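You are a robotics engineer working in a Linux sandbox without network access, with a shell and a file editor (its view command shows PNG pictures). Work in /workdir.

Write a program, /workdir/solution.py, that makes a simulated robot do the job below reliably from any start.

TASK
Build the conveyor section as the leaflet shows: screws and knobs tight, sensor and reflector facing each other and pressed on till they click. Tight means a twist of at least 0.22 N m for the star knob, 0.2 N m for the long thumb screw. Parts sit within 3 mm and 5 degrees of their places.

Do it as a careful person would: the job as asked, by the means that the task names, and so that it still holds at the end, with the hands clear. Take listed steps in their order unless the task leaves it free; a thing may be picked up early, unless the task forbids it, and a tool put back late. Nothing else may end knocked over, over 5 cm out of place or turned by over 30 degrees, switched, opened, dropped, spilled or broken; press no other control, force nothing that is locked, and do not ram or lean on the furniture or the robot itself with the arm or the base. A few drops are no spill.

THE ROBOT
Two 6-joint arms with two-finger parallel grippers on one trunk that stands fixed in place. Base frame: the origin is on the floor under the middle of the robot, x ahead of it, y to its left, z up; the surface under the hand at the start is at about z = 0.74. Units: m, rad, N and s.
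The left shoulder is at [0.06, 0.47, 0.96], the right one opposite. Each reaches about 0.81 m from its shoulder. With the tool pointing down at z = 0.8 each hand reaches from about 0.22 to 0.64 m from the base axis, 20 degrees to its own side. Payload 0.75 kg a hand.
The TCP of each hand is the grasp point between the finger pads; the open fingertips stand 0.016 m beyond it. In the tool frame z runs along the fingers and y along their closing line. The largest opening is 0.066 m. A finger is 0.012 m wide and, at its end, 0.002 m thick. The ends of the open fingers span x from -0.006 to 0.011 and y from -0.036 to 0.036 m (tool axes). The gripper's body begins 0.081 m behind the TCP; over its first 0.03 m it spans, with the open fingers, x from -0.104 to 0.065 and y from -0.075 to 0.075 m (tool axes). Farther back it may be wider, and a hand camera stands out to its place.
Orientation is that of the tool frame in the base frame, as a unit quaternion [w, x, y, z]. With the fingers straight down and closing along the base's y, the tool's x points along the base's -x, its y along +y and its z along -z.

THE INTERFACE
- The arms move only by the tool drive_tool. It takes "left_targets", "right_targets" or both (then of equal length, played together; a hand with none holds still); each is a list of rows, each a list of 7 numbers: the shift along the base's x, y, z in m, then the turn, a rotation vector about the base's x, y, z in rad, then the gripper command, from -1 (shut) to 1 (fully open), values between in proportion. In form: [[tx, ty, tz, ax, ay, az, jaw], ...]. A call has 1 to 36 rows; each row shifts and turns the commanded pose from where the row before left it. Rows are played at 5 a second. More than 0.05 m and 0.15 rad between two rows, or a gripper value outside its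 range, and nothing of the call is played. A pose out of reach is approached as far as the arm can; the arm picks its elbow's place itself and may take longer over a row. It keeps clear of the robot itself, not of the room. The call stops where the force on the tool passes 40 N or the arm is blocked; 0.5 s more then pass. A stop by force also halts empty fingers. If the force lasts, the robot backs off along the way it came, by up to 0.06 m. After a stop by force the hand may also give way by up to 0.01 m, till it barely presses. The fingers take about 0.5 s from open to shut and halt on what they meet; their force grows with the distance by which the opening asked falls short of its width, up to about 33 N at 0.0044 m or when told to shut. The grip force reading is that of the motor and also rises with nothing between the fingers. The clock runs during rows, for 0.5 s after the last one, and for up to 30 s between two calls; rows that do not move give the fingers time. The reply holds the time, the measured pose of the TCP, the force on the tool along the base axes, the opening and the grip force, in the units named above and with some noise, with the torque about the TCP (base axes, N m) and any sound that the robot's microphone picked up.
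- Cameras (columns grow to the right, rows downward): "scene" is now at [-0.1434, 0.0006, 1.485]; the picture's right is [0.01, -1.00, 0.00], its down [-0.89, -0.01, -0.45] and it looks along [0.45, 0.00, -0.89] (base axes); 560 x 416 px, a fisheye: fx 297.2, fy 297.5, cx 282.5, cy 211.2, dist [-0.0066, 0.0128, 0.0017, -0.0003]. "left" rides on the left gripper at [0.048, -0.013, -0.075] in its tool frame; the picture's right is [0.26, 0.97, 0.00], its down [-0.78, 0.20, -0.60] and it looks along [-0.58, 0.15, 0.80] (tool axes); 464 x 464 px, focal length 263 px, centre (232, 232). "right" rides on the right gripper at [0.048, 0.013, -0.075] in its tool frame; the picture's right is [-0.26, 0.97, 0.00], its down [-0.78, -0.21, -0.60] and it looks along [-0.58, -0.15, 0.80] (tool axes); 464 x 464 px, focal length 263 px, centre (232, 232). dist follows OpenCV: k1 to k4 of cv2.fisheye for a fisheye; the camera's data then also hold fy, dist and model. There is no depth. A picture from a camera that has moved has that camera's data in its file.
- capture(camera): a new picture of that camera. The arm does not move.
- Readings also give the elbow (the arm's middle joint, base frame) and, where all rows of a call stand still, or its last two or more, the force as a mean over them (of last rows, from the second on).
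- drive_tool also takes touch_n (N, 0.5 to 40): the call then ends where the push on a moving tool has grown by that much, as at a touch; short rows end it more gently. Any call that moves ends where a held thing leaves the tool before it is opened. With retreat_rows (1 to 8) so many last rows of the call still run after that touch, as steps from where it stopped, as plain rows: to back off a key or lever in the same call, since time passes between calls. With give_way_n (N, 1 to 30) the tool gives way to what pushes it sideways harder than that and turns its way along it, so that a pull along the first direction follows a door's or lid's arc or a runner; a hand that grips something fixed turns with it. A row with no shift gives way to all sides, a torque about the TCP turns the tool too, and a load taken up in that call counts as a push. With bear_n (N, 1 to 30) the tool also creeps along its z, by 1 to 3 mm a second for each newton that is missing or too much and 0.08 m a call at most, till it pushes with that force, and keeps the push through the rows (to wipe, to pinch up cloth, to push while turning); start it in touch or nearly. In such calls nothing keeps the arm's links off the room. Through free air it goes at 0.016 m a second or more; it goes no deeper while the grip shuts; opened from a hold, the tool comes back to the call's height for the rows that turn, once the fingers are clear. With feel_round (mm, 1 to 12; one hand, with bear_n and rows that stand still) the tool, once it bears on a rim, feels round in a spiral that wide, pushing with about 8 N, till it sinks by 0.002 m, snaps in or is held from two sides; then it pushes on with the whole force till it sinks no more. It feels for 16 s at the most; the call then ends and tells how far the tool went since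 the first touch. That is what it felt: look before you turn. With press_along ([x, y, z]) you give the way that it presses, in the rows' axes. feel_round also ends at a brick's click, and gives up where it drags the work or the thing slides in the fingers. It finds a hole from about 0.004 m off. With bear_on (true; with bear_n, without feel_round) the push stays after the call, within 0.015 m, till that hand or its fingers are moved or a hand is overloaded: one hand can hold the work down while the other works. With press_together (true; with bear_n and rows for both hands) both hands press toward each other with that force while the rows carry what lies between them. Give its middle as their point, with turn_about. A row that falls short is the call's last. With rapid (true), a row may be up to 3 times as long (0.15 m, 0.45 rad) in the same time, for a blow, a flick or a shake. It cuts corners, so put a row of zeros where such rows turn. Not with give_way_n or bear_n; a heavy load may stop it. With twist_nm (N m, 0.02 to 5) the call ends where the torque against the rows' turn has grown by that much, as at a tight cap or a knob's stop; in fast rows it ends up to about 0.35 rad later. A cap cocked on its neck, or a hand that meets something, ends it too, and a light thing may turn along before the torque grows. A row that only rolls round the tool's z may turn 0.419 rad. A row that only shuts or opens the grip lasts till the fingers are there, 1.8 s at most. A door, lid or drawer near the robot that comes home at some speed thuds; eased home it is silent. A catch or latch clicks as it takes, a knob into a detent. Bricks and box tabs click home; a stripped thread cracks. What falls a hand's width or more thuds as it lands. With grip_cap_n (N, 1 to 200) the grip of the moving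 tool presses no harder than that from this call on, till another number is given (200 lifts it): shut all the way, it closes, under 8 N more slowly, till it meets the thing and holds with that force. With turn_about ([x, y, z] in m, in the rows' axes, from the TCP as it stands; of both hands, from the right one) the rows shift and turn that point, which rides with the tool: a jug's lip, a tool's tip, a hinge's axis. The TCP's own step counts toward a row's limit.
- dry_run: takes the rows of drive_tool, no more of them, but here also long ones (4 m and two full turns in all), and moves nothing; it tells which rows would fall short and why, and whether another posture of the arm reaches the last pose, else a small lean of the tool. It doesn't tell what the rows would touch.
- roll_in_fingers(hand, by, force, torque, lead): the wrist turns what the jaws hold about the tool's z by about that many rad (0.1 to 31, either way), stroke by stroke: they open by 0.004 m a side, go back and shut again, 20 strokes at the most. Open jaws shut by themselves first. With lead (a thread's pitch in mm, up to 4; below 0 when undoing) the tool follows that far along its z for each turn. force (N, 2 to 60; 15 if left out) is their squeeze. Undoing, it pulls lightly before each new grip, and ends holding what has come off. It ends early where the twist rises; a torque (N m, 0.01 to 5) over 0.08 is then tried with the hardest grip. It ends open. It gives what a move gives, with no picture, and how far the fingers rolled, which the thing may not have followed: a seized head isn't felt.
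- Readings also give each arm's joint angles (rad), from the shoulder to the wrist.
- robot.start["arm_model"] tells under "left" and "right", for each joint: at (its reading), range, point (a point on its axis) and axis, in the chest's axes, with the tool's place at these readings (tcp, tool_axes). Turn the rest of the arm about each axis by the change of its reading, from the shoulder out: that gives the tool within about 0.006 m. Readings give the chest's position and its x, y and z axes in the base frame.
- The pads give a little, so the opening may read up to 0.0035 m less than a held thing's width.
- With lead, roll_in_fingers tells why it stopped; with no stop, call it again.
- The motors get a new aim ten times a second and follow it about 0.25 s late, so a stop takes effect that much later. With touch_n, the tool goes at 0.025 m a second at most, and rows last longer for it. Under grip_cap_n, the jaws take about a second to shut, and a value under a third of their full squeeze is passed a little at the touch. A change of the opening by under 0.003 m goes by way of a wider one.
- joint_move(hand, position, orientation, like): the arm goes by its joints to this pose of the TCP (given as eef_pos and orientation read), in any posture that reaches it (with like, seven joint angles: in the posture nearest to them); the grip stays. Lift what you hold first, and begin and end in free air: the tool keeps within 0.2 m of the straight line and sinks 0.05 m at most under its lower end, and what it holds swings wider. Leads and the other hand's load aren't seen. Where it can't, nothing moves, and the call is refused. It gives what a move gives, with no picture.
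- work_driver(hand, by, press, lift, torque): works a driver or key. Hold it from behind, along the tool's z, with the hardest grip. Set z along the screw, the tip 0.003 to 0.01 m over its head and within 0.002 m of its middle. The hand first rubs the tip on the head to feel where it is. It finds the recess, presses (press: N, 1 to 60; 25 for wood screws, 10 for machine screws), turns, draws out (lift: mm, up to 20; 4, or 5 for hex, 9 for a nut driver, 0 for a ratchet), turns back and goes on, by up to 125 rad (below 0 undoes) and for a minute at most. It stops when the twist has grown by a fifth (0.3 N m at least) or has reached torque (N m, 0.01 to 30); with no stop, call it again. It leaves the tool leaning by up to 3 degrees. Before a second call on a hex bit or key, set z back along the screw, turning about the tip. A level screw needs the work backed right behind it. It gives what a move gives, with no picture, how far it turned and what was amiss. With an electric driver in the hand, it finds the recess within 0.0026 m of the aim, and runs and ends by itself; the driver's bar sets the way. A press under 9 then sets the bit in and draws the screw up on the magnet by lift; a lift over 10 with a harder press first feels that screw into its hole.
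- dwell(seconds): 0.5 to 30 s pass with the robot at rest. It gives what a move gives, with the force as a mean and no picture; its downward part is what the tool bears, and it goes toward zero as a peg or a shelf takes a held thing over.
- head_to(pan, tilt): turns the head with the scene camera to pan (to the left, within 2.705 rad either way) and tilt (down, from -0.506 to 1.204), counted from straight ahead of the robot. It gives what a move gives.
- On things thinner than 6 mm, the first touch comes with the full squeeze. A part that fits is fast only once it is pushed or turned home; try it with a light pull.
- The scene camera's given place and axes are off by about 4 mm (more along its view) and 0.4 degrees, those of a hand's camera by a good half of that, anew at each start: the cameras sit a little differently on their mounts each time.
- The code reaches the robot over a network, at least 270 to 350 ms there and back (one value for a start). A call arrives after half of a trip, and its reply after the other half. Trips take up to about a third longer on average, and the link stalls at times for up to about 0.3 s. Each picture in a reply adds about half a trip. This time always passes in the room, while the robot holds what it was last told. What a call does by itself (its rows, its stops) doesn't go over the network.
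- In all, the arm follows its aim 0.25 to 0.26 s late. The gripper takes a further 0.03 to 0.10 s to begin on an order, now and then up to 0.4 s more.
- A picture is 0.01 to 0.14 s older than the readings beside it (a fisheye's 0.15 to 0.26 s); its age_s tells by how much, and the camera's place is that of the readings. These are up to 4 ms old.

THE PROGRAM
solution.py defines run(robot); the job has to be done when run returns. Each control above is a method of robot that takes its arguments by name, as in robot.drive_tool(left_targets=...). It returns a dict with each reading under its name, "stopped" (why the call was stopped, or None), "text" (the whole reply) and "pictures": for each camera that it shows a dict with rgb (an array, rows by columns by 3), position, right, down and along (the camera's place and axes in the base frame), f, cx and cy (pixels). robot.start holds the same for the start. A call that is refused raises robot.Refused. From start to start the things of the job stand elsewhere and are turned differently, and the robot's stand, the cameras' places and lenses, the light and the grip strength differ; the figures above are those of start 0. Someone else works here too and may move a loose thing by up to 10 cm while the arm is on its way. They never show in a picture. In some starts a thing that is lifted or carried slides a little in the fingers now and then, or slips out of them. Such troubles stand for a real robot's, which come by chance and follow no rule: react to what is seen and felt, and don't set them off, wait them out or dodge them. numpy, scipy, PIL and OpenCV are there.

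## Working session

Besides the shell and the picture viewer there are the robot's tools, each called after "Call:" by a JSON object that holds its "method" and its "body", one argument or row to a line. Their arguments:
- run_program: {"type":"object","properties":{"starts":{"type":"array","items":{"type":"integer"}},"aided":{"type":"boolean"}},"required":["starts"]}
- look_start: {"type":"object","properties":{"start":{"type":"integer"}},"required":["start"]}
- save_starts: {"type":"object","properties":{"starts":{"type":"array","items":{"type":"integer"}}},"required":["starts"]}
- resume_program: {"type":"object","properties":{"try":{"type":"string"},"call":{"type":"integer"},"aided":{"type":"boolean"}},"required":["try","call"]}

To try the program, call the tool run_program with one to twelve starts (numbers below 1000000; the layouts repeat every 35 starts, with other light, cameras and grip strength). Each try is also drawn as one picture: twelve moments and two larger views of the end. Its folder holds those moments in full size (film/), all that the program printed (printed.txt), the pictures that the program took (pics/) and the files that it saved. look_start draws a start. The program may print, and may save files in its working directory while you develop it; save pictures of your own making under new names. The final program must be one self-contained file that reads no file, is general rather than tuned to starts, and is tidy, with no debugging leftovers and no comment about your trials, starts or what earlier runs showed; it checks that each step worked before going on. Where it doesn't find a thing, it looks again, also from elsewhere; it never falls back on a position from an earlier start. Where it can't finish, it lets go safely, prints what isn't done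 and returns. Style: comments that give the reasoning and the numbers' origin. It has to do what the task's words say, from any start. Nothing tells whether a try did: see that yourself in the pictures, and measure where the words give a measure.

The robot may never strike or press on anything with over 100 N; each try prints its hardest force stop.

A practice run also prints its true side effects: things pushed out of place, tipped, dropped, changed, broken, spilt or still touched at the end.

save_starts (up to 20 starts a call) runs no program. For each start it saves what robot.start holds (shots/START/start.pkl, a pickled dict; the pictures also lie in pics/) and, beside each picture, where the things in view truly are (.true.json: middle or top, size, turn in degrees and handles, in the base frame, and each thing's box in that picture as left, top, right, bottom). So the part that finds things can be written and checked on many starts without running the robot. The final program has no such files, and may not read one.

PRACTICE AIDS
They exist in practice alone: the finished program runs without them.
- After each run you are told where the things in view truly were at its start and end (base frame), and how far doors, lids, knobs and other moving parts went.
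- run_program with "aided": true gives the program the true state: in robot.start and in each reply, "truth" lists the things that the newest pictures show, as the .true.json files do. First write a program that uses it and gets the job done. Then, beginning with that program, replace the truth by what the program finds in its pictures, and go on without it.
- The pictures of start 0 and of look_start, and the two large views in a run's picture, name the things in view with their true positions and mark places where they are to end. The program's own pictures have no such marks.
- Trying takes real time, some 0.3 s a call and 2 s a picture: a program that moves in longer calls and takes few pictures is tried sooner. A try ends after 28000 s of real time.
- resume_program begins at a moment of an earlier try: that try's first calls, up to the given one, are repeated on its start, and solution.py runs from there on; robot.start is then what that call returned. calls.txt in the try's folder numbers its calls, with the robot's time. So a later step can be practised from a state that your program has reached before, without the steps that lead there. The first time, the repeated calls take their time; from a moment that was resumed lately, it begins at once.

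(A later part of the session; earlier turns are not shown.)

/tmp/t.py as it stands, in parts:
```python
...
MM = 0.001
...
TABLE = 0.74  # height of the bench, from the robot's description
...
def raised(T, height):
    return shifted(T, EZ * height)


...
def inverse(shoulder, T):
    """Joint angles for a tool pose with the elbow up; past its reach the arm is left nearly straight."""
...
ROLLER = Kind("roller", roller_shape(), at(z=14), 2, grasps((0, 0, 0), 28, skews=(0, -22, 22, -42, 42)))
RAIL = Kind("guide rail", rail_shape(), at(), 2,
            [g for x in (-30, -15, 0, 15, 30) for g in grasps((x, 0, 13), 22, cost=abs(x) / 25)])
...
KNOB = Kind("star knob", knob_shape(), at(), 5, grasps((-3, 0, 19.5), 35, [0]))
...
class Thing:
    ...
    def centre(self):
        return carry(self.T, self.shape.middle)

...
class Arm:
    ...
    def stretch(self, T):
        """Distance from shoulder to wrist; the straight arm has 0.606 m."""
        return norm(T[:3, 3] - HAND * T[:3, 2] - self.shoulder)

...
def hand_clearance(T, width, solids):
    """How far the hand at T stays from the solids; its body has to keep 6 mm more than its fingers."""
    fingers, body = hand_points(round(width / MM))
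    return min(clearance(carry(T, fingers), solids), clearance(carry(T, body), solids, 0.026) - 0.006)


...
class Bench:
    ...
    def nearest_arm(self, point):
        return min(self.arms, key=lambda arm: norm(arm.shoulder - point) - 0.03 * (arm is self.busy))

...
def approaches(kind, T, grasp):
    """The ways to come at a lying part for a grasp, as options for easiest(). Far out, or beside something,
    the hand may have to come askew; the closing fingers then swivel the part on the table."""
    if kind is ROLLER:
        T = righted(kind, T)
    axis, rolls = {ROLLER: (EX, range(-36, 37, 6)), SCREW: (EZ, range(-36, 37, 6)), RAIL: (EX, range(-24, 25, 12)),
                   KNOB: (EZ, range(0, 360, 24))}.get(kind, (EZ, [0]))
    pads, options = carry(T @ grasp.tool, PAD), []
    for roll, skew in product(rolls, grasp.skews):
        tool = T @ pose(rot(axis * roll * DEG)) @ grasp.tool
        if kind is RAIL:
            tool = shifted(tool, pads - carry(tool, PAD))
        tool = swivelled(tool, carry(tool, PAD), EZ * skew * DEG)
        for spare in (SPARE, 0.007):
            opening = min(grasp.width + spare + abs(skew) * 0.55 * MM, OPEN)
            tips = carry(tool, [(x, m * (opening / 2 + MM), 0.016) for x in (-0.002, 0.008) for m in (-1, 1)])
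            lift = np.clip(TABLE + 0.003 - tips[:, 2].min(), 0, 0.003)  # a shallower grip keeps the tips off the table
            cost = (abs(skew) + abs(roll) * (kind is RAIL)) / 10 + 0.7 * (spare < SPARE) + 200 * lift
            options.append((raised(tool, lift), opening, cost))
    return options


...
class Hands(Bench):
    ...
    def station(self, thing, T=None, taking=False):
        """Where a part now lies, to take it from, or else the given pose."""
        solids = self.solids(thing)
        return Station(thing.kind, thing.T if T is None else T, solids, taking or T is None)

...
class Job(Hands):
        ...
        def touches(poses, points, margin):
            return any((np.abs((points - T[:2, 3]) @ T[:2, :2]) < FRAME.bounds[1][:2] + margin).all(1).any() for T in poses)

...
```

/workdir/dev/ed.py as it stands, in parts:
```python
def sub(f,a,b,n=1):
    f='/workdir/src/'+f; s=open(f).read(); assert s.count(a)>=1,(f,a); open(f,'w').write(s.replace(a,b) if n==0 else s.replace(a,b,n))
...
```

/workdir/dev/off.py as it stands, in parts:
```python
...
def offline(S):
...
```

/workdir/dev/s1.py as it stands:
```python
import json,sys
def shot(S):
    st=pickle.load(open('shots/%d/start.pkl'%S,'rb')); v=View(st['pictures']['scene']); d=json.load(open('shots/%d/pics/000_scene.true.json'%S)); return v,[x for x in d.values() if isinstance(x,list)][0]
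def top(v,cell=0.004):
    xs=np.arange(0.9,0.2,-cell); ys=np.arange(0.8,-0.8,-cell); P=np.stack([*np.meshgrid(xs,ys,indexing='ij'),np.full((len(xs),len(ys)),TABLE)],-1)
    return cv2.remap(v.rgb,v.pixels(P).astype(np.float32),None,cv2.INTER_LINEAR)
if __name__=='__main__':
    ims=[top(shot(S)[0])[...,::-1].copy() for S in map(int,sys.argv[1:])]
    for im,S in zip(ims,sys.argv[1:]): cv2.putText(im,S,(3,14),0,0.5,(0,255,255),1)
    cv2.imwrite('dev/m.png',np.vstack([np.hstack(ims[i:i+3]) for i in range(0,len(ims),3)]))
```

```bash
cd /workdir; cat src/p8_job.py
```

```text
# ---------------------------------------------------------------- the job

# seat: the part's pose on the frame, as in the leaflet. entry: how far above it the part first meets its hole's rim.
Place = namedtuple("Place", "name kind seat entry")
# head: how high it is gripped. travel: from the thread's first turn till it is home. twist: what the task asks.
Thread = namedtuple("Thread", "head width travel twist")
THREADS = {SCREW: Thread(0.064, 0.025, 0.0076, 0.2), KNOB: Thread(0.0195, 0.035, 0.0085, 0.22)}
PITCH = 1.25 * MM  # both threads are M8
STROKE = 2.85  # the wrist turns from minus to plus this angle
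UPRIGHT_REACH = 0.582
STIFFNESS = 80  # of the joints, in N m per rad
RAIL_TOP = WALL_TOP + 22


def leaflet_places(far):
    """All places in the leaflet's order. far is the sign of the frame's y on the side away from the robot."""
    across = rot(EZ * 90 * DEG)
    sides = ((far, "far"), (-far, "near"))
    places = [Place(f"roller {k + 1}", ROLLER, at(x, 0, AXLE_Z, across), 0.0143) for k, x in enumerate(SLOTS[::far])]
    places += [Place("end stop", STOP, at(HOLE_X, 0, PLATE_TOP), 0)]
    places += [Place(f"{name} thumb screw", SCREW, at(HOLE_X, m * HOLE_Y, PLATE_TOP), 0.008) for m, name in sides]
    places += [Place(f"{name} rail", RAIL, at(STUD, m * WALL_Y, WALL_TOP), 0.034) for m, name in sides]
    places += [Place(f"{name} star knob", KNOB, at(STUD, m * WALL_Y, STUD_TOP - 1.5), 0.0015) for m, name in sides]
    eyes = {-1: Place("light sensor", SENSOR, at(SENSOR_PIN, -WALL_Y, RAIL_TOP, across), 0.012),
            1: Place("reflector", REFLECTOR, at(SENSOR_PIN, WALL_Y, RAIL_TOP, across.T), 0.012)}
    return places + [eyes[m] for m, _ in sides]


def dragged(F, site, step):
    """The frame's poses while a point of it is drawn by step over the table. It turns about its centre of
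    friction, 20 mm toward the end plate, like a body whose feet are 0.15 m from there (fitted to trial pulls)."""
    poses = [F]
    for _ in range(5):
        centre = carry(F, (0.02, 0, 0))
        n = np.cross(EZ, carry(F, site) - centre)
        slide = step / 5 - n * (n @ step / 5) / (0.15 ** 2 + n @ n)
        F = shifted(swivelled(F, centre, EZ * (n @ slide) / 0.15 ** 2), slide)
        poses.append(F)
    return poses


def drag_force(poses, grasp):
    """The frame begins to slide at 15 to 19 N."""
    return 15 * unit((poses[-1] @ grasp - poses[0] @ grasp)[:3, 3])


class Job(Hands):
    def __init__(self, robot):
        super().__init__(Rig(robot))
        self.places, self.fitted, self.tight = [], {}, set()  # fitted and tight go by the places' names
        self.stalls = dict.fromkeys(SIGN, 0)  # how often each arm has failed to move the frame

    # -- step 1: the frame

    def awkwardness(self, F, owners):
        """What a pose of the frame costs in handovers, and how far the screws and knobs are beyond an upright hand."""
        points = carry(F, [place.seat[:3, 3] for place in self.places])[:, :2]
        reach = np.array([np.linalg.norm(points - arm.shoulder[:2], axis=1) for arm in self.arms])
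        own = reach[owners, np.arange(len(points))]
        turned = np.array([place.kind in (SCREW, KNOB) for place in self.places])
        limits = np.array([UPRIGHT_REACH if place.kind is KNOB else 0.68 for place in self.places])
        return ramp(own - limits, -0.03, 0).sum(), reach.min(0)[turned].max() - UPRIGHT_REACH

    def plan_pull(self):
        """The pull that brings the screws and studs within reach of an upright hand with the least ado:
        (arm, grasp, the frame's poses on the way, the loose parts that have to go first)."""
        F = self.rig.frame
        loose = [t for t in self.things if t.seat is None]
        fixed = GRID[self.blocked() | cells_under((t.shape, t.T) for t in loose if not t.kind.grasps)][::3]
        fixed = fixed[(np.abs(fixed - F[:2, 3]) < (0.4, 0.45)).all(1)]
        fixed = fixed[(np.abs((fixed - F[:2, 3]) @ F[:2, :2]) > FRAME.bounds[1][:2] + 0.008).any(1)]
        skins = [(t, carry(t.T, t.shape.skin)[:, :2]) for t in loose if t.kind.grasps]

        def touches(poses, points, margin):
            return any((np.abs((points - T[:2, 3]) @ T[:2, :2]) < FRAME.bounds[1][:2] + margin).all(1).any() for T in poses)

        owners = self.owners()
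        wall = -WALL_Y * np.sign(F[0, 1])
        options = []
        for u, dx, dy in product((-123, -73, -23, 27, 77, 108), np.arange(-0.24, 0.03, 0.01), np.arange(-0.18, 0.181, 0.012)):
            site = np.array([u, wall, 35]) * MM  # the pads are below the slots
            poses = dragged(F, site, np.array([dx, dy, 0]))
            handovers, beyond = self.awkwardness(poses[-1], owners)
            askew = abs(wrap(2 * heading(poses[-1]) + math.pi)) / 2
            options.append((handovers + 200 * max(beyond + 0.012, 0) + 10 * (beyond > -0.005) + 8 * math.hypot(dx, dy) + 6 * askew, site, poses))
        best = (np.inf,)
        for cost, site, poses in sorted(options, key=lambda o: o[0]):
            if cost > best[0]:
                break
            if touches(poses[1:], fixed, 0.007):
                continue
            in_way = [t for t, points in skins if touches(poses[1:], points, 0.008) or touches(poses[-1:], points, 0.015)]
            cost += sum(1.5 + 4 * (t.kind is ROLLER) for t in in_way) + 1.5 * touches(poses[-1:], fixed, 0.018)
            for arm, yaw, lean in product(self.arms, (0, 180), range(-42, 43, 7)) if cost < best[0] else ():
                R = rot(EZ * yaw * DEG) @ DOWN @ rot(EY * lean * DEG)
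                grasp = pose(R, site - R @ PAD)
                strains = [strain(arm, raised(T @ grasp, up)) for T in (F, poses[-1]) for up in (0, 0.04)]
                if None in strains:
                    continue
                J = forward(arm.shoulder, inverse(arm.shoulder, F @ grasp))[1][:3]
                lead = norm(J @ J.T @ drag_force(poses, grasp)) / STIFFNESS  # at 60 mm the arm counts as blocked
                total = cost + 0.5 * max(strains) + 25 * lead + 200 * max(lead - 0.04, 0) + 3 * self.stalls[arm.side]
                solids = [(t.shape, t.T) for t in self.things if t not in in_way] + [(FRAME, F)]
                if total < best[0] and hand_clearance(F @ grasp, 0.04, solids) > 0.002:
                    best = (total, arm, grasp, poses, in_way)
                    say("   lead %.0f" % (lead / MM), arm.side, "%.1f" % total)
        if len(best) == 1 or self.awkwardness(best[3][-1], owners)[1] > self.awkwardness(F, owners)[1] - 0.003:
            raise Trouble("there is no room to bring the frame within reach")
        say("pull", "%.1f" % best[0], best[1].side, best[2][:3, 3], F[:2, 3], "to", best[3][-1][:2, 3], "%.0f" % (heading(best[3][-1]) / DEG), self.awkwardness(best[3][-1], owners), [t.name for t in best[4]])
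        return best[1:]

    def owners(self):
        """For each place, the index of the arm on whose side its part lies. Rails can go to either side."""
        owners = []
        for place in self.places:
            ys = [t.centre[1] for t in self.things if t.kind is place.kind]
            owners.append(int(np.mean(ys) < 0) if ys and place.kind is not RAIL else 0)
        return owners

    def pull(self, arm, grasp, poses):
        self.use(arm)
        arm.set_jaws(0.04)
        self.go(arm, raised(poses[0] @ grasp, 0.045))
        seen = self.sight_frame(self.look(arm))
        if seen is None:
            raise Trouble("the frame is no longer where it was")
        arm.settle(raised(seen @ grasp, 0.045), 0.002)
        stopped = arm.move(seen @ grasp, 0.06)
        if stopped or abs(arm.grip(0) - 0.021) > 0.005:
            raise Trouble("the fingers did not get hold of the frame's wall")
        arm.grip_width = arm.width()
        # The soft joints have to be aimed ahead to bring up the force, and further if the frame still falls short.
        force = drag_force(poses, grasp)
        stops = [inverse(arm.shoulder, T @ grasp) for T in poses]
        aims = stops[:1] + [q + force @ forward(arm.shoulder, q)[1][:3] / STIFFNESS for q in stops]
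        for _ in range(2):
            path = [a + (b - a) * s for a, b in zip(aims, aims[1:]) for s in np.arange(1, 5) / 4]
            stopped = arm.follow(path + path[-1:], free=False)
            short = gap(poses[-1] @ grasp, arm.tool())[:3] @ unit(force)
            say("  pulled", stopped, mmdeg(gap(arm.tool(), poses[-1] @ grasp)), arm.reading("wrist_force"))
            self.stalls[arm.side] += bool(stopped)
            if stopped or short < 0.008:
                break
            aims = [aims[-1], inverse(arm.shoulder, shifted(forward(arm.shoulder, aims[-1])[0], short * unit(force)))]
        reached = min(poses, key=lambda T: norm(gap(arm.tool(), T @ grasp)[:3]))
        self.rig.frame_moved(0.009, 0.05, shifted(reached, gap(arm.tool(), reached @ grasp)[:3] * (1, 1, 0)))
        self.let_go(arm, 0.05 * EZ)
        self.check_frame()
        say("  frame", self.rig.frame[:2, 3], "%.1f" % (heading(self.rig.frame) / DEG), self.awkwardness(self.rig.frame, self.owners()))

    def bring_frame_near(self):
        """Screws and knobs can only be turned by an upright hand, which does not reach as far as the frame stands."""
        for _ in range(5):
            if self.awkwardness(self.rig.frame, self.owners())[1] < 0:
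                return
            arm, grasp, poses, in_way = self.plan_pull()
            for thing in sorted(in_way, key=lambda t: t.centre[0]):
                self.inspect(thing)
                goal = poses[-1] @ next(p.seat for p in self.places if p.kind is thing.kind)
                shoulder = self.nearest_arm(goal[:3, 3]).shoulder[:2]
                places = [(cost + 3 * abs(np.clip(norm(T[:2, 3] - shoulder), 0.3, 0.48) - norm(T[:2, 3] - shoulder))
                           + 0.3 * norm(T[:2, 3] - thing.centre[:2]), T) for cost, T in self.free_places(thing, swept(poses, 0.02))]
                nearby = [(cost + norm(T[:2, 3] - thing.centre[:2]), T) for cost, T in places]
                if not (self.shift(thing, places) or self.shift(thing, nearby)):
                    raise Trouble(f"no place was found to put the {thing.name} out of the way")
            self.pull(arm, grasp, poses)
        raise Trouble("the frame could not be brought within reach")

    # -- steps 2 to 7: what all parts have in common

    def align(self, arm, seat, rise):
        """Holds the part over its seat, seeing both in one picture. Gives the tool's pose for the part when seated."""
        goal, checked = None, False
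        for _ in range(4):
            if goal is None:
                self.go(arm, raised(self.rig.frame @ seat @ inv(arm.held), rise + 0.004))
            seen = self.sight_frame(self.see_held(arm))
            if seen is None and not checked:
                self.rig.frame_moved(0.006, 0.02)
                self.go(arm, viewpoint(arm, self.rig.frame[:3, 3], 0.3))
                if self.sight_frame(self.see_held(arm)) is None:
                    raise Trouble("the frame is no longer where it was")
                goal, checked = None, True
                continue
            seen = self.rig.frame if seen is None else seen
            last, goal = goal, seen @ seat @ inv(arm.held)
            say("  align", mmdeg(gap(seen @ seat, arm.tool() @ arm.held)), "lean %.0f" % (angle_between(goal[:3, 2], -EZ) / DEG))
            arm.settle(raised(goal, rise + 0.002 * (last is None)), 0.7 * MM, 2)
            if last is not None and norm(gap(goal, last)[:3]) < 1.2 * MM:
                break
        if goal is None:
            raise Trouble("the frame could not be made out")
        return goal

    def landings(self, arm, goal, entry, count, exact=False):
        """Sets the held part down on its rim again and again, and yields the tool's offset from the goal each time.
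        The joints stick, so it lands a millimetre or so off its aim and cannot be slid. The readings tell where it
        landed, and the next aim is the likeliest spot that is left. With exact, stray landings are not yielded."""
        steps = np.arange(-4, 4.1, 0.25) * MM
        spots = np.stack(np.meshgrid(steps, steps), -1).reshape(-1, 2)
        odds, bias = np.exp(-0.5 * (spots ** 2).sum(1) / (1.2 * MM) ** 2), np.zeros(2)
        for k in range(count):
            aim = spots[np.argmax(odds)]
            target = shifted(goal, np.r_[aim + bias, entry])
            stopped = arm.follow([inverse(arm.shoulder, raised(target, z * MM)) for z in (4, 4, 2, 0, -2.5, -5)], free=False)
            if stopped or not arm.holds():
                raise Trouble(f"the {arm.thing.name} could not be set down ({stopped or 'it slipped'})")
            error = gap(arm.tool(), goal)[:3]
            say("   peck", k, aim / MM, mmdeg(gap(arm.tool(), goal)))
            bias += 0.4 * (aim - error[:2])
            if not exact or norm(aim - error[:2]) < (0.6 + 0.06 * k) * MM:
                yield error
                odds *= 1 - 0.85 * np.exp(-0.5 * ((spots - error[:2]) ** 2).sum(1) / (0.7 * MM) ** 2)

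    def insert(self, arm, seat, entry):
        """Gets the held part into its holes and down on its seat. Gives the tool's pose there."""
        for _ in range(3):
            goal = self.align(arm, seat, entry + 0.003)
            for error in self.landings(arm, goal, entry, 10):
                if error[2] < entry - 0.003:
                    goal = shifted(goal, error * (1, 1, 0))
                    arm.move(raised(goal, -0.003), 0.03, free=False)
                    say("  down", mmdeg(gap(arm.tool(), goal)), arm.reading("wrist_force"))
                    if gap(arm.tool(), goal)[2] < 0.003 and arm.holds():
                        return goal
                    break
            arm.move(raised(goal, entry + 0.006), 0.04, free=False)
            arm.reset_aim()
            self.rig.frame_moved(0.0015, 0.005)
        raise Trouble(f"the {arm.thing.name} would not go into its place")

    def see_seated(self, arm, thing, seat, distances=(0, 0.2, 0.25)):
        """Measures a released part against the frame in one picture; gives its pose on the frame.
        A distance of 0 is the look from where the hand is."""
        thing.seat = seat
        self.rig.frame_moved(0.001, 0.003)
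        for distance in distances:
            view = self.look_at(thing.kind, self.rig.frame @ seat, distance, arm) if distance else self.look(arm)
            seen = self.sight_frame(view)
            thing.T = (self.rig.frame if seen is None else seen) @ seat
            found = max((fit(view, thing.shape, T, spread((2.5, 2.5, 1), (0.5, 0.5, 4) if thing.kind is STOP else (2, 2, 4)))
                         for T in spins(thing.T, EZ, range(0, 72, 9) if thing.kind is KNOB else [0])), key=lambda f: f.score)
            self.rig.note("seated " + thing.name, view, found, thing)
            if seen is None:
                self.check_frame()
            elif found.score > 0.5 * arm.keenness:
                return seat @ inv(thing.T) @ found.T
        self.lose(thing)

    def fit_part(self, place):
        goal = self.rig.frame @ place.seat
        spare = sorted(self.spare_parts(place.kind), key=lambda t: norm(t.centre - goal[:3, 3]))[:2]
        # A roller for a slot that its hand cannot reach is passed on by way of a nearer slot.
        earlier = [self.fitted[p.name] for p in self.places[:self.places.index(place)] if p.kind is place.kind is ROLLER]
        relays = earlier * (self.nearest_arm(spare[0].centre) is not self.nearest_arm(goal[:3, 3]))
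        thing = next((t for t in spare + relays if self.plan(self.station(t), self.station(t, goal), place.kind is KNOB, 5)), spare[0])
        self.fitted = {name: t for name, t in self.fitted.items() if t is not thing}
        arm = self.fetch(thing, place.seat, upright=place.kind is KNOB)
        seat = inv(self.rig.frame) @ self.best_goal(arm, self.rig.frame @ place.seat)
        {STOP: self.lay_stop, SCREW: self.stand_screw, KNOB: self.start_knob,
         SENSOR: self.press_on, REFLECTOR: self.press_on}.get(place.kind, self.drop_in)(arm, thing, seat, place.entry)
        self.fitted[place.name] = thing

    def spare_parts(self, kind):
        return [t for t in self.things if t.kind is kind and t not in self.fitted.values()]

    # -- and what is their own

    def drop_in(self, arm, thing, seat, entry):
        """Rollers and rails."""
        self.insert(arm, seat, entry)
        self.let_go(arm)
        self.see_seated(arm, thing, seat)

    def lay_stop(self, arm, thing, seat, entry):
        """Nothing guides the stop, and the screws need its holes over the threads."""
        goal = self.align(arm, seat, 0.004)
        next(self.landings(arm, goal, entry, 14, exact=True), None)
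        self.let_go(arm)
        thing.seat = self.see_seated(arm, thing, seat, (0.18, 0.24, 0.21))
        off = max(norm((carry(thing.seat, hole) - carry(seat, hole))[:2]) for hole in np.outer((-1, 1), EY) * HOLE_Y * MM)
        say("  stop off %.1f" % (off / MM))
        thing.seat = flat(*thing.seat[:2, 3], heading(thing.seat), seat[2, 3])
        if off > 2.5 * MM:
            raise Trouble(f"the end stop came to lie {off / MM:.1f} mm off its holes")

    def stand_screw(self, arm, thing, seat, entry):
        """The screw stands in the stop's hole until it is gripped anew from above."""
        hole = carry(self.fitted["end stop"].seat, (0, seat[1, 3], 0))
        seat = pose(seat[:3, :3], (hole + seat[:3, 3]) / 2)
        self.insert(arm, seat, entry)
        self.let_go(arm, -0.035 * arm.tool()[:3, 2])
        self.see_seated(arm, thing, seat)

    def start_knob(self, arm, thing, seat, entry):
        """The knob would fall off the stud, so it is held until a light pull shows that the thread has caught."""
        seat = min(spins(seat, EZ, range(0, 360, 4)),
                   key=lambda S: abs(inverse(arm.shoulder, self.rig.frame @ S @ inv(arm.held))[5] + STROKE - 0.1))
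        for _ in range(2):
            goal = self.align(arm, seat, entry + 0.004)
            for error in self.landings(arm, goal, entry, 8, exact=True):
                stopped = arm.roll(STROKE, twist_nm=0.3)
                arm.reset_aim()
                low = arm.tool()
                arm.follow([inverse(arm.shoulder, raised(low, z * MM)) for z in (3, 6, 6)], free=False)
                say("   knob", stopped, mmdeg(gap(low, goal))[:3], "pull", mmdeg(gap(arm.tool(), low))[:3], arm.reading("wrist_force"), self.rig.heard.strip())
                caught = gap(arm.tool(), low)[2] < 2.5 * MM
                arm.reset_aim()
                if caught:
                    arm.grip(arm.grip_width + SPARE)
                    arm.thing, thing.seat = None, raised(seat, -PITCH)
                    return
                arm.roll(inverse(arm.shoulder, goal)[5])
        raise Trouble("the star knob's thread would not catch")

    def press_on(self, arm, thing, seat, entry):
        """The sensor and the reflector. They are never pulled at, since a light pull takes them off again."""
        self.rig.heard = ""
        goal = self.insert(arm, seat, entry)
        for depth in (6, 10, 15):
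            if "snap" not in self.rig.heard:
                arm.follow([inverse(arm.shoulder, raised(goal, -depth * MM))] * 2, free=False)
        if "snap" not in self.rig.heard:
            raise Trouble(f"the {thing.name} did not click")
        self.let_go(arm)
        turn = gap(self.see_seated(arm, thing, seat), seat)[5]
        say("  eye", self.rig.heard.split(), "%.1f" % (turn / DEG))
        if "pop" in self.rig.heard.rpartition("snap")[2] or abs(turn) > 4 * DEG:
            raise Trouble(f"the {thing.name} is not fast and square on its pin")

    def straddle(self, arm, thing, thread):
        """Brings the open fingers round the head of a screw or knob, with the wrist turned back for a stroke."""
        def upright():
            head = carry(self.rig.frame @ thing.seat, (0, 0, thread.head))
            return pose(rot(EZ * (arm.azimuth(head) + STROKE)) @ DOWN, head + EZ * PAD[2])

        off = gap(arm.tool(), upright())[:3]
        if norm(off[:2]) < 3 * MM and abs(off[2]) < 6 * MM:
            arm.grip(thread.width + SPARE)
            arm.roll(-STROKE)
        else:
            # Slipping fingers walk off sideways, and turning back there would sweep the frame along.
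            if norm(off) < 0.025:
                arm.grip_width = OPEN
                self.let_go(arm, 0.03 * EZ)
            arm.set_jaws(thread.width + SPARE)
            self.go(arm, raised(upright(), 0.03))
            seen = self.see_seated(arm, thing, thing.seat)
            thing.seat = shifted(thing.seat, (carry(seen, (0, 0, thread.head)) - carry(thing.seat, (0, 0, thread.head))) * (0.5, 0.5, 0))
            arm.set_jaws(thread.width + SPARE)
            self.go(arm, raised(upright(), 0.03))
            arm.settle(raised(upright(), 0.03), 1.2 * MM, 2)
            if arm.move(upright(), 0.06):
                raise Trouble(f"the fingers met something on the way down to the {thing.name}")
        arm.settle(upright(), 1.5 * MM, 2)
        say("   straddle", mmdeg(gap(arm.tool(), upright()))[:3], "was", off / MM)

    def tighten(self, place):
        """Turns a screw or knob stroke by stroke until the measured twist is over what the task asks."""
        thing, thread = self.fitted[place.name], THREADS[place.kind]
        arm = self.nearest_arm((self.rig.frame @ thing.seat)[:3, 3])
        self.use(arm)
        home, stopped = place.seat[2, 3] - thread.travel, False
        for stroke in range(16):
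            self.straddle(arm, thing, thread)
            reading, start = arm.grip(0), arm.joints()[5]
            if abs(reading + 0.0015 - thread.width) > 0.005:
                raise Trouble(f"the grip on the {thing.name} closed to {reading / MM:.0f} mm")
            gripped = arm.tool()
            if not stopped:
                # A stop comes a quarter of a second late, so the last turns are made slowly.
                step = 0.42 if thing.seat[2, 3] - home > 3 * MM else 0.12
                arm.follow([inverse(arm.shoulder, raised(gripped, -0.002))], free=False)
                stopped = arm.roll(min(STROKE, start + 35.5 * step), step, twist_nm=0.16)
            say("%6.1f stroke" % self.rig.last["t"], stroke, "w %.1f" % (reading / MM), "turned %.2f" % (arm.joints()[5] - start), "%.2f" % arm.twist(), mmdeg(gap(arm.tool(), gripped))[:3], arm.reading("wrist_force"), stopped and stopped[:40], self.rig.heard.strip())
            twist = 0.0
            if stopped and norm(gap(arm.tool(), gripped)[:2]) < 3 * MM:
                twist, stopped = arm.bear_round(thread.twist + 0.08), False
            thing.seat = raised(thing.seat, -min(PITCH * (arm.joints()[5] - start) / (2 * math.pi), thing.seat[2, 3] - home))
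            if twist >= thread.twist:
                break
        arm.grip_width = thread.width + 0.01
        self.let_go(arm)
        if twist < thread.twist:
            del self.fitted[place.name]
            thing.seat = pose(thing.seat[:3, :3], place.seat[:3, 3])
            raise Trouble(f"the {thing.name} turns without getting tight")
        say("  tight, left %.1f" % ((thing.seat[2, 3] - home) / MM))
        self.tight.add(place.name)
        self.see_seated(arm, thing, thing.seat)

    # -- the order of things

    def prepare(self):
        for arm in self.arms:
            arm.reset_aim()
            self.park(arm)
        self.find_frame()
        from_head = self.rig.frame
        for arm in self.arms:
            self.calibrate(arm)
        self.head_fix = self.rig.frame @ inv(from_head)
        for thing in self.things:
            thing.T = self.head_fix @ thing.T
        self.places = leaflet_places(int(np.sign(self.rig.frame[0, 1])))
        self.seek(list(STOCK))

    def find_again(self, kinds):
        self.seek(kinds)
        if any(self.missing(kind) for kind in kinds):
            raise Trouble("it was not found")

    def next_step(self):
        """The first thing in the leaflet's order that is not done: (its name, a method, its arguments), or None.
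        Both screws are stood in their holes before either is tightened, while the stop can still shift."""
        if not self.places:
            return "finding the parts", self.prepare, ()
        if lost := [kind for kind in STOCK if self.missing(kind) and kind is not BLOCK]:
            return f"looking for the {lost[0].name}", self.find_again, (lost,)
        self.fitted = {name: t for name, t in self.fitted.items() if t in self.things and t.seat is not None}
        for place in self.places:
            for earlier in self.places[:self.places.index(place)]:
                waits = earlier.kind is place.kind is SCREW and place.name not in self.fitted
                if earlier.kind in (SCREW, KNOB) and earlier.name not in self.tight and not waits:
                    return f"tightening the {earlier.name}", self.tighten, (earlier,)
            if place.name not in self.fitted:
                if self.awkwardness(self.rig.frame, self.owners())[1] > 0.001:
                    return "bringing the frame near", self.bring_frame_near, ()
                return f"fitting the {place.name}", self.fit_part, (place,)
        return None

    def work(self):
        failures = {}
        while step := self.next_step():
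            name, method, arguments = step
            checkpoint(self, name)
            try:
                method(*arguments)
            except Trouble as trouble:
                print(f"While {name}: {trouble}.")
                say("TROUBLE", name, trouble)
                failures[name] = failures.get(name, 0) + 1
                for _ in range(3):
                    try:
                        self.recover()
                        if "frame" in str(trouble) and self.places:
                            self.check_frame()
                        break
                    except Trouble as further:
                        print(f"Then: {further}.")
                        say("TROUBLE then", further)
                if failures[name] == 4 or any(arm.thing for arm in self.arms):
                    break
        self.use(None)
        left = [p.name for p in self.places if p.name not in self.fitted or p.kind in (SCREW, KNOB) and p.name not in self.tight]
        print("The conveyor section is built." if self.places and not left else f"Not done: {', '.join(left) or 'anything'}.")


def run(robot):
    robot = Counted(robot)
    Job(robot).work()
```

```bash
cd /workdir; cat dev/dbg.py dev/off.py dev/o2.py dev/all.sh dev/b3.py dev/norollers.py dev/ed.py
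```

```text
# ======== development only
import pickle, os, time
np.set_printoptions(precision=2, suppress=True, linewidth=170)
LOGF=open('log.txt','w') if os.getcwd()!='/workdir' else None
def say(*a):
    s=' '.join(str(x) for x in a)
    if LOGF: LOGF.write(s+'\n'); LOGF.flush()
    else: print(s)
def mmdeg(d): return np.round(np.r_[d[:3]*1000,np.degrees(d[3:])],1)
def draw(view,items,sc=2,blind=True):
    im=cv2.resize(np.ascontiguousarray(view.rgb[...,::-1]),None,fx=sc,fy=sc,interpolation=cv2.INTER_CUBIC)
    if blind:
        cs,_=cv2.findContours(cv2.resize(view.blind,None,fx=sc,fy=sc,interpolation=cv2.INTER_NEAREST),cv2.RETR_LIST,cv2.CHAIN_APPROX_SIMPLE); cv2.drawContours(im,cs,-1,(255,0,255),1)
    for (shape,T),col in zip(items,[(0,0,255),(0,255,0),(255,128,0),(0,255,255)]*9):
        for p in view.pixels(view.edges(shape,T)[0]): cv2.circle(im,tuple(np.round((p+0.5)*sc-0.5).astype(int).tolist()),1,col,-1)
    return im
def truth(rd,name): return [t for t in rd['truth'] if t['name']==name]
def keep(view,**kw):
    d=dict(rgb=view.rgb,T=view.T.copy(),focal=view.focal,centre=view.centre,fisheye=view.fisheye,blind=view.blind.copy(),**{k:getattr(view,k) for k in ('told_joints','side','width','tool') if hasattr(view,k)}); d.update(kw); return d
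def unkeep(d):
    T=d['T']; v=View(dict(rgb=d['rgb'],f=d['focal'][0],fy=d['focal'][1],cx=d['centre'][0]+.5,cy=d['centre'][1]+.5,dist=d['fisheye'],right=T[:3,0],down=T[:3,1],along=T[:3,2],position=T[:3,3]))
    v.blind=d['blind'].copy()
    for k in ('told_joints','side','width','tool'):
        if k in d: setattr(v,k,d[k])
    return v
SAVE=[]; NPIC=[0]
def note(self,what,view,found,thing):
    ref=self.frame if thing is None else thing.T; shape=FRAME if thing is None else thing.shape; NPIC[0]+=1
    say('%6.1f'%self.last['t'],'p%d'%NPIC[0],what,getattr(view,'side','scene'),'score %.2f n %d'%(found.score,found.count),None if found.T is None else mmdeg(gap(found.T,ref)))
    if LOGF:
        os.makedirs('v',exist_ok=True)
        cv2.imwrite('v/%03d.jpg'%NPIC[0],draw(view,[(shape,ref if found.T is None else found.T)]),[1,88])
        pickle.dump(keep(view,what=what,found=found.T,ref=ref,rgb=cv2.imencode('.png',view.rgb)[1],blind=cv2.imencode('.png',view.blind)[1],screens=[(SHAPES.index(s),T) for s,T in view.screens]),open('v/%03d.pkl'%NPIC[0],'wb'))
Rig.note=note
KINDS=[v for v in list(globals().values()) if isinstance(v,Kind)]; SHAPES=[FRAME]+[k.shape for k in KINDS]
def loadv(f):
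    d=pickle.load(open(f,'rb')); d['rgb']=cv2.imdecode(d['rgb'],-1); d['blind']=cv2.imdecode(d['blind'],-1); v=unkeep(d); v.screens=[(SHAPES[i],T) for i,T in d['screens']]; return v,d
class Counted:
    def __init__(s,robot,n=0): s.r=robot; s.n=n; s.start=robot.start; s.Refused=robot.Refused
    def __getattr__(s,name):
        def f(**kw):
            s.n+=1
            o=getattr(s.r,name)(**kw)
            if name!='capture':
                with open('replies.txt','a') as g: g.write('#%d %s %s\n%s\n'%(s.n,name,{k:(v if 'targets' not in k else len(v)) for k,v in kw.items()},o['text']))
            return o
        return f
class Pk(pickle.Pickler):
    def persistent_id(s,o):
        if isinstance(o,Counted): return ('robot',0)
        if isinstance(o,Kind): return ('kind',o.name)
        if isinstance(o,Shape) and any(o is x for x in SHAPES): return ('shape',[k.name for k in KINDS if k.shape is o][0] if o is not FRAME else 'frame')
        if isinstance(o,type) and o.__name__ in globals() and globals()[o.__name__] is o and o.__module__ not in('builtins',) and 'scipy' not in o.__module__ and 'functools' not in o.__module__: return ('class',o.__name__)
def checkpoint(job,tag=''):
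    n=job.rig.robot.n
    with open('ck%d.pkl'%n,'wb') as f: Pk(f).dump(job)
    say('== checkpoint',n,tag,'t=%.0f'%job.rig.last['t'])
def restore(path,robot):
    class Up(pickle.Unpickler):
        def persistent_load(s,p):
            K={k.name:k for k in KINDS}
            return robot if p[0]=='robot' else K[p[1]] if p[0]=='kind' else globals()[p[1]] if p[0]=='class' else FRAME if p[1]=='frame' else K[p[1]].shape
    return Up(open(path,'rb')).load()
NAMES={'short steel roller':ROLLER,'guide rail':RAIL,'end stop':STOP,'long thumb screw':SCREW,'star knob':KNOB,'light sensor':SENSOR,'reflector':REFLECTOR}
def truth_things(tr):
    out=[]
    for t in tr:
        if t['name'] in NAMES:
            k=NAMES[t['name']]; T=k.lying(*t['centre'][:2],t['yaw']*DEG)
            if k is ROLLER: T[2,3]=t['centre'][2]
            out.append(Thing(k,T))
    return out
import sys,json
exec(open('dev/s1.py').read().split("def top")[0])
Arm.told_joints=lambda s: np.zeros(6)
class FakeRobot:
    Refused=KeyError; start={}
def offline(S):
    v,tr=shot(S); job=Job(FakeRobot()); fr=[t for t in tr if t['name']=='conveyor frame'][0]
    F=flat(*fr['centre'][:2],fr['yaw']*DEG); job.rig.spells=[dict(pose=F)]
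    job.things=truth_things(tr); o=Overview(v)
    cells=GRID[o.bare]; x0=np.percentile(cells[:,0],0.1); y0,y1=np.percentile(cells[:,1],[0.1,99.9])
    bench=(GRID[...,0]>x0+.004)&(GRID[...,1]>y0+.004)&(GRID[...,1]<y1-.004); job.top=bench
    job.blocked=lambda: ~bench
    ls,LT,bs,BT={**pickle.load(open('dev/fixa.pkl','rb')),**pickle.load(open('dev/fixb.pkl','rb'))}[S]
    if S==17: LT=flat(F[0,3]+0.17,F[1,3]-0.03,0)@LEAFLET.rest
    job.things+=[Thing(LEAFLET,LT),Thing(BLOCK,BT)]
    job.places=leaflet_places(int(np.sign(F[0,1])))
    return job,(x0,y0,y1)
def picture(job,label=''):
    im=np.zeros((*GRID.shape[:2],3),np.uint8); im[job.top]=(90,70,20)
    for (s,T),c in zip(job.solids(),[(150,150,150)]+[{RAIL:(255,255,255),ROLLER:(200,200,120),STOP:(0,220,220),BLOCK:(60,120,180),SENSOR:(255,0,0),REFLECTOR:(0,100,255),LEAFLET:(120,120,160),KNOB:(0,0,0),SCREW:(0,0,200)}[t.kind] for t in job.things]): im[cells_under([(s,T)])]=c
    for a in job.arms: im[np.abs(np.linalg.norm(GRID-a.shoulder[:2],axis=2)-0.582)<0.002]=(0,160,0)
    im=im[::-1,::-1][40:].copy(); cv2.putText(im,label,(3,14),0,0.5,(0,255,255),1); return im
if __name__=='__main__' and sys.argv[1]=='bench':
    for S in range(35):
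        job,b=offline(S); print(S,np.round(b,3),job.rig.frame[:2,3],len(job.things))
exec(open('dev/off.py').read().split("if __name__")[0])
import time
OUT=[]
def say(*a):
    if a[0] in('shift','plan','pull','TROUBLE') or str(a[0]).startswith('   lead'): OUT.append(a)
def checkpoint(*a): pass
for S in map(int,sys.argv[1:]):
    job,b=offline(S); OUT.clear()
    if S in (11,17,25,12,14,28):
        F=job.rig.frame; bench=(GRID[...,0]>max(F[0,3]-0.29,0.24))&(np.abs(GRID[...,1]-F[1,3])<0.62); job.top=bench; job.blocked=lambda bench=bench: ~bench
    blk=job.things[-1]
    if any(clearance(carry(t.T,t.shape.skin)+0.02*EZ,[(blk.shape,raised(blk.T,.02))])<0.008 for t in job.things[:-2]): job.things.pop()
    a=picture(job,'%d'%S); t0=time.time(); N=[0]
    def pick(thing,plan): plan.arm.thing=thing; plan.arm.held=inv(plan.grasp.tool); plan.arm.grip_width=plan.grasp.width; thing.seat=None; N[0]+=1; job.busy=plan.arm
    def set_down(arm,tool,goal,on_frame): arm.thing.T=goal; arm.thing.seat=inv(job.rig.frame)@goal if on_frame else None; arm.thing=None
    def pull(arm,grasp,poses): job.rig.spells[-1]['pose']=poses[-1]
    def put(arm,thing,seat,entry): thing.seat=seat.copy(); thing.T=job.rig.frame@seat; arm.thing=None
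    job.pick=pick; job.set_down=set_down; job.pull=pull; job.inspect=lambda *a:None; job.drop_in=job.lay_stop=job.stand_screw=job.start_knob=job.press_on=put
    job.tighten=lambda p: job.tight.add(p.name); job.use=lambda a:None
    def rec(): raise SystemError
    job.recover=rec
    import io,contextlib
    try:
        with contextlib.redirect_stdout(io.StringIO()): job.work()
    except SystemError: pass
    lead=[o for o in OUT if str(o[0]).startswith('   lead')]
    print(S,'carries',N[0],'t %.0f'%(time.time()-t0),lead[-1][0].strip() if lead else '',lead[-1][1] if lead else '','| shifts:',' '.join(o[1].split()[-1]+('*' if float(o[5])>4 else '') for o in OUT if o[0]=='shift'),'| hard:',' '.join('%s %s/%s'%(o[1].split()[-1],o[3],o[4]) for o in OUT if o[0]=='plan' and float(o[3])>3.5),[str(o[1:]) for o in OUT if o[0]=='TROUBLE'] or '',flush=True)
    cv2.imwrite('/tmp/lay%02d.png'%S,np.hstack([a,picture(job)]))
#!/bin/bash
cd /workdir; cat src/p*.py dev/dbg.py dev/o2.py > /tmp/o2.py; export OMP_NUM_THREADS=1; L=(${@:-$(seq 0 34)}); A=(); B=(); for i in ${!L[@]}; do if ((i%2)); then A+=(${L[$i]}); else B+=(${L[$i]}); fi; done
(timeout 570 python3 /tmp/o2.py ${A[@]} > /tmp/o2a.log 2>&1 &  timeout 570 python3 /tmp/o2.py ${B[@]} > /tmp/o2b.log 2>&1; wait); sort -n /tmp/o2a.log /tmp/o2b.log | cut -c1-230
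exec(open('dev/off.py').read().split("if __name__")[0])
for S,kind,key in ((8,ROLLER,lambda t:t.centre[0]),(24,ROLLER,lambda t:t.centre[0]),(12,KNOB,lambda t:t.centre[0]),(7,SCREW,lambda t:t.centre[1])):
    job,b=offline(S); t=max([t for t in job.things if t.kind is kind],key=key); arm=job.nearest_arm(t.centre); st=job.station(t)
    print(S,kind.name,t.centre,'yaw %.0f az %.0f'%(heading(t.T)/DEG,arm.azimuth(t.centre)/DEG),'dist %.3f'%norm((t.centre-arm.shoulder)[:2]))
    res=[]
    for g in kind.grasps:
        for T,op,c in approaches(kind,t.T,g):
            s=[strain(arm,raised(T,u)) for u in (0,0.035)]
            if None in s: continue
            f,bd=hand_points(round(op/MM))
            res.append((hand_clearance(T,op,st.solids)/MM,g.lean,max(s),c,op/MM,[round(clearance(carry(T,p),[x],0.03)/MM) for p in (f,bd) for x in (st.solids[-1],[s for s in st.solids if s[0] is LEAFLET.shape][0])],round((carry(T,f)[:,2].min()-TABLE)/MM),round((carry(T,bd)[:,2].min()-TABLE)/MM)))
    print(len(res))
    for r in sorted(res,key=lambda r:(-round(min(r[0],3)),r[2]+r[3]))[:6]: print('  ',np.round(r[:5],1),r[5:])
_lp=leaflet_places
def leaflet_places(far): return [p for p in _lp(far) if p.kind is not ROLLER]
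def sub(f,a,b,n=1):
    f='/workdir/src/'+f; s=open(f).read(); assert s.count(a)>=1,(f,a); open(f,'w').write(s.replace(a,b) if n==0 else s.replace(a,b,n))
def between(f,a,b,new):
    f='/workdir/src/'+f; s=open(f).read(); i=s.index(a); j=s.index(b,i+1) if b else len(s); open(f,'w').write(s[:i]+new+s[j:])
```

```bash
cd /workdir; cat > /tmp/e.py <<'EOF'
exec(open('/workdir/dev/ed.py').read())
sub('p8_job.py',"""            in_way = [t for t, points in skins if touches(poses[1:], points, 0.008) or touches(poses[-1:], points, 0.015)]
""","""            in_way = [t for t, points in skins if touches(poses[1:], points, 0.008)
                      or touches(poses[-1:], points, 0.036 if t.kind is RAIL else 0.015)]  # room for the fingers
""")
sub('p7_hands.py',"lift = np.clip(TABLE + 0.003 - tips[:, 2].min(), 0, 0.003)  # a shallower grip keeps the tips off the table",
 "# A shallower grip keeps the tips off the table.\n            lift = np.clip(TABLE + 0.003 - tips[:, 2].min(), 0, 0.008 if kind is ROLLER else 0.003)")
EOF
python3 /tmp/e.py; cat src/p*.py dev/dbg.py dev/b3.py > /tmp/t.py; python3 /tmp/t.py; dev/all.sh 4 5 9 33 8 24 12 7
```

```text
8 roller [0.75 0.4  0.75] yaw 76 az -6 dist 0.694
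62
   [  1.7 -18.    1.4   4.5  47.1] ([2, 2, 30, 30], 2, 32)
   [ 1.7 18.   1.6  4.5 47.1] ([2, 2, 21, 21], 2, 21)
   [ 1.5 24.   1.7  4.5 47.1] ([2, 2, 10, 10], 2, 10)
   [ 1.8 30.   1.5  5.8 63.1] ([2, 2, 15, 15], 2, 15)
   [  1.5 -36.    1.6   5.8  63.1] ([2, 2, 25, 25], 2, 25)
   [  1.4 -24.    1.6   4.5  47.1] ([1, 1, 25, 25], 1, 25)
24 roller [0.75 0.4  0.75] yaw -103 az -6 dist 0.690
96
   [  2.8 -42.    1.9   5.5  63.1] ([3, 3, 22, 22], 3, 22)
   [  2.  -12.    1.3   4.5  47.1] ([2, 2, 30, 30], 2, 39)
   [ 2.1  6.   1.3  4.5 47.1] ([2, 2, 30, 30], 2, 42)
   [ 1.9 12.   1.4  4.5 47.1] ([2, 2, 30, 30], 2, 32)
   [  1.7 -18.    1.4   4.5  47.1] ([2, 2, 30, 30], 2, 32)
   [ 1.7 18.   1.5  4.5 47.1] ([2, 2, 21, 21], 2, 21)
12 star knob [ 0.72 -0.16  0.75] yaw -81 az 25 dist 0.727
0
7 thumb screw [ 0.47 -0.2   0.75] yaw -176 az 33 dist 0.493
868
   [  5.9 -82.    0.4   0.   37. ] ([6, 6, 30, 30], 6, 90)
   [  4.4 -82.    0.4   0.   37. ] ([4, 4, 30, 30], 4, 87)
   [  5.9 -76.    0.4   0.   37. ] ([6, 6, 30, 30], 6, 92)
   [  4.2 -82.    0.4   0.   26. ] ([4, 4, 30, 30], 4, 88)
   [  3.9 -76.    0.4   0.   37. ] ([4, 4, 30, 30], 4, 84)
   [  3.7 -76.    0.4   0.   26. ] ([4, 4, 30, 30], 4, 90)
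4 carries 11 t 26 lead 47 left | shifts: rail | hard: screw 4.70/-58 screw 5.29/-76 ["('fitting the near rail', Trouble('neither hand can bring the guide rail to its place'))"]
5 carries 24 t 30 lead 42 right | shifts: rail screw rail reflector screw screw | hard: screw 4.51/-64 
7 carries 3 t 10 lead 48 right | shifts: rail knob rail | hard:  ["('bringing the frame near', Trouble('no place was found to put the thumb screw out of the way'))"]
8 carries 11 t 13 lead 55 left | shifts: rail screw reflector rail roller* | hard:  ["('fitting the end stop', Trouble('neither hand can bring the end stop to its place'))"]
9 carries 19 t 10 lead 52 left | shifts: rail rail knob knob | hard: screw 3.69/-52 reflector 4.59/-30 
12 carries 16 t 16 lead 40 left | shifts: rail rail stop knob | hard:  ["('fitting the near star knob', Trouble('neither hand can bring the star knob to its place'))"]
24 carries 21 t 16 lead 45 left | shifts: rail rail roller* knob knob reflector | hard: screw 4.06/-58 screw 5.07/-58 
33 carries 20 t 15 lead 51 left | shifts: rail rail screw knob knob | hard:  
```

```bash
cd /workdir; python3 -c "
import cv2,numpy as np
ims=[cv2.imread('/tmp/lay%02d.png'%s) for s in (4,7,8,12)]
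cv2.imwrite('dev/m.png',np.vstack(ims))
print(ims[0].shape)"
```

```text
(217, 1080, 3)
```

View /workdir/dev/m.png

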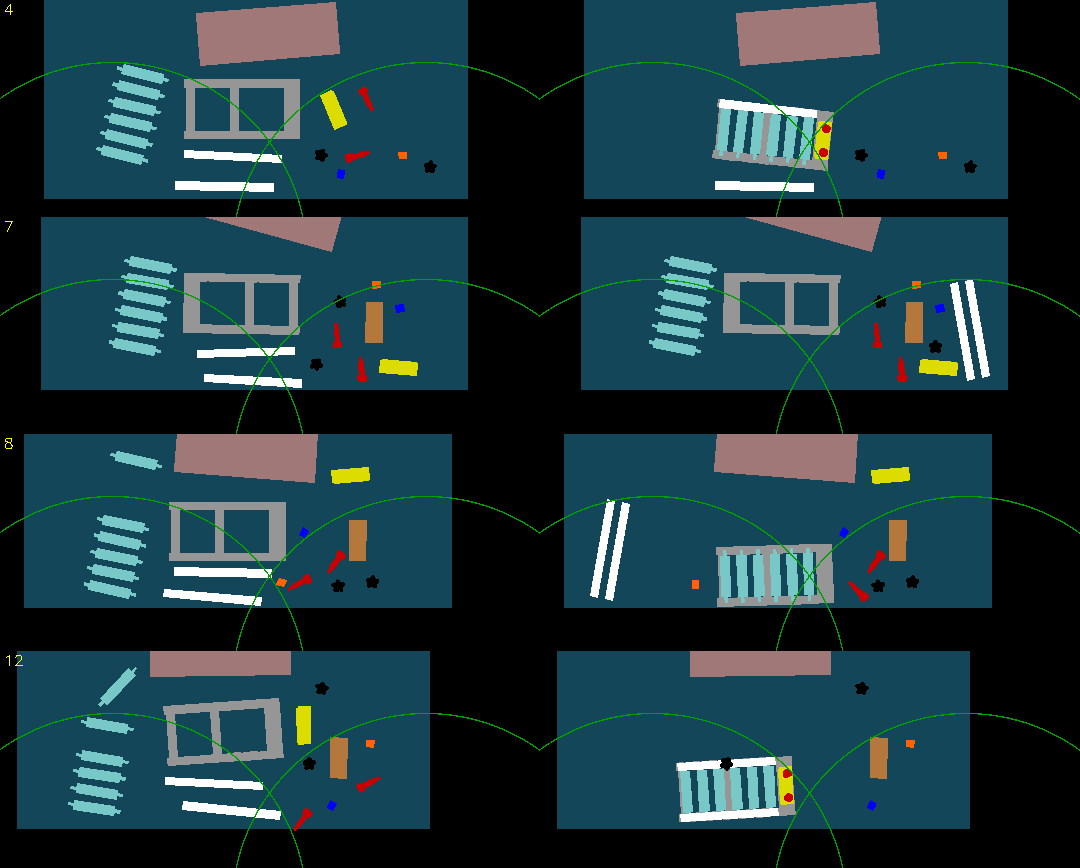

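```bash
cd /workdir; cat > dev/b4.py <<'EOF'
exec(open('dev/off.py').read().split("if __name__")[0])
job,b=offline(12); kind=KNOB; t=max([t for t in job.things if t.kind is kind],key=lambda t:t.centre[0]); arm=job.nearest_arm(t.centre); st=job.station(t)
for g in kind.grasps:
    T,op,c=min(approaches(kind,t.T,g),key=lambda o:arm.stretch(o[0]))
    print(g.lean,'%.3f %.3f'%(arm.stretch(T),arm.stretch(raised(T,.035))),inverse(arm.shoulder,T),inverse(arm.shoulder,raised(T,.035)),hand_clearance(T,op,st.solids)/MM)
EOF
cat src/p*.py dev/dbg.py dev/b4.py > /tmp/t.py; python3 /tmp/t.py
```

```text
0 0.728 0.729 [0.45 1.33 0.26 0.   1.55 1.86] [0.45 1.28 0.26 0.   1.6  1.86] 5.536335270578688
-6 0.706 0.707 [ 0.45  1.33  0.26 -0.02  1.45  0.19] [ 0.45  1.28  0.26 -0.02  1.5   0.19] 5.3736506457518605
6 0.706 0.707 [0.44 1.33 0.26 0.   1.45 3.11] [0.44 1.28 0.26 0.   1.49 3.11] 5.5411742631362815
-12 0.685 0.686 [ 0.46  1.34  0.26 -0.04  1.34  0.2 ] [ 0.46  1.28  0.26 -0.04  1.39  0.2 ] 5.458273452843476
12 0.684 0.685 [0.44 1.34 0.26 0.01 1.34 3.11] [0.44 1.29 0.26 0.01 1.39 3.11] 5.551871397477576
-18 0.664 0.665 [ 0.46  1.34  0.26 -0.07  1.23  0.21] [ 0.46  1.29  0.26 -0.06  1.28  0.21] 5.608244049390377
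18 0.663 0.664 [0.44 1.35 0.26 0.01 1.22 3.11] [0.44 1.29 0.26 0.01 1.27 3.11] 5.57234458473003
-24 0.644 0.644 [ 0.47  1.36  0.26 -0.09  1.12  0.23] [ 0.47  1.3   0.26 -0.09  1.17  0.23] 5.788287020742997
24 0.643 0.643 [0.44 1.36 0.26 0.01 1.1  3.11] [0.44 1.31 0.26 0.01 1.16 3.11] 5.607479891699215
-30 0.625 0.625 [ 0.48  1.37  0.26 -0.13  1.    0.25] [ 0.48  1.32  0.26 -0.12  1.06  0.25] 5.941795007471217
30 0.624 0.623 [0.44 1.38 0.26 0.02 0.98 3.1 ] [0.44 1.32 0.26 0.02 1.04 3.11] 5.665223738067681
-36 0.607 0.606 [ 0.48  1.39  0.26 -0.17  0.88  0.29] [ 0.48  1.33  0.26 -0.16  0.94  0.27] 5.849440035337074
36 0.606 0.605 [0.44 1.4  0.26 0.02 0.86 3.1 ] [0.44 1.32 0.3  0.02 0.9  3.1 ] 5.787218730368396
-42 0.591 0.590 [ 0.49  1.23  0.64 -0.28  0.57  0.41] [ 0.49  1.16  0.66 -0.26  0.62  0.39] 5.735838028520212
42 0.590 0.588 [0.44 1.23 0.65 0.04 0.53 3.08] [0.44 1.16 0.68 0.04 0.57 3.08] 0.8720847285239681
-48 0.577 0.575 [ 0.49  1.17  0.81 -0.49  0.37  0.62] [ 0.49  1.1   0.84 -0.44  0.42  0.56] 5.671644681312072
-54 0.565 0.562 [ 0.5   1.14  0.93 -0.95  0.24  1.08] [ 0.5   1.07  0.96 -0.82  0.27  0.94] 5.653661657777758
-60 0.556 0.552 [ 0.51  1.14  1.01 -1.76  0.21  1.89] [ 0.51  1.06  1.05 -1.57  0.21  1.69] -2.6935750346352862
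```

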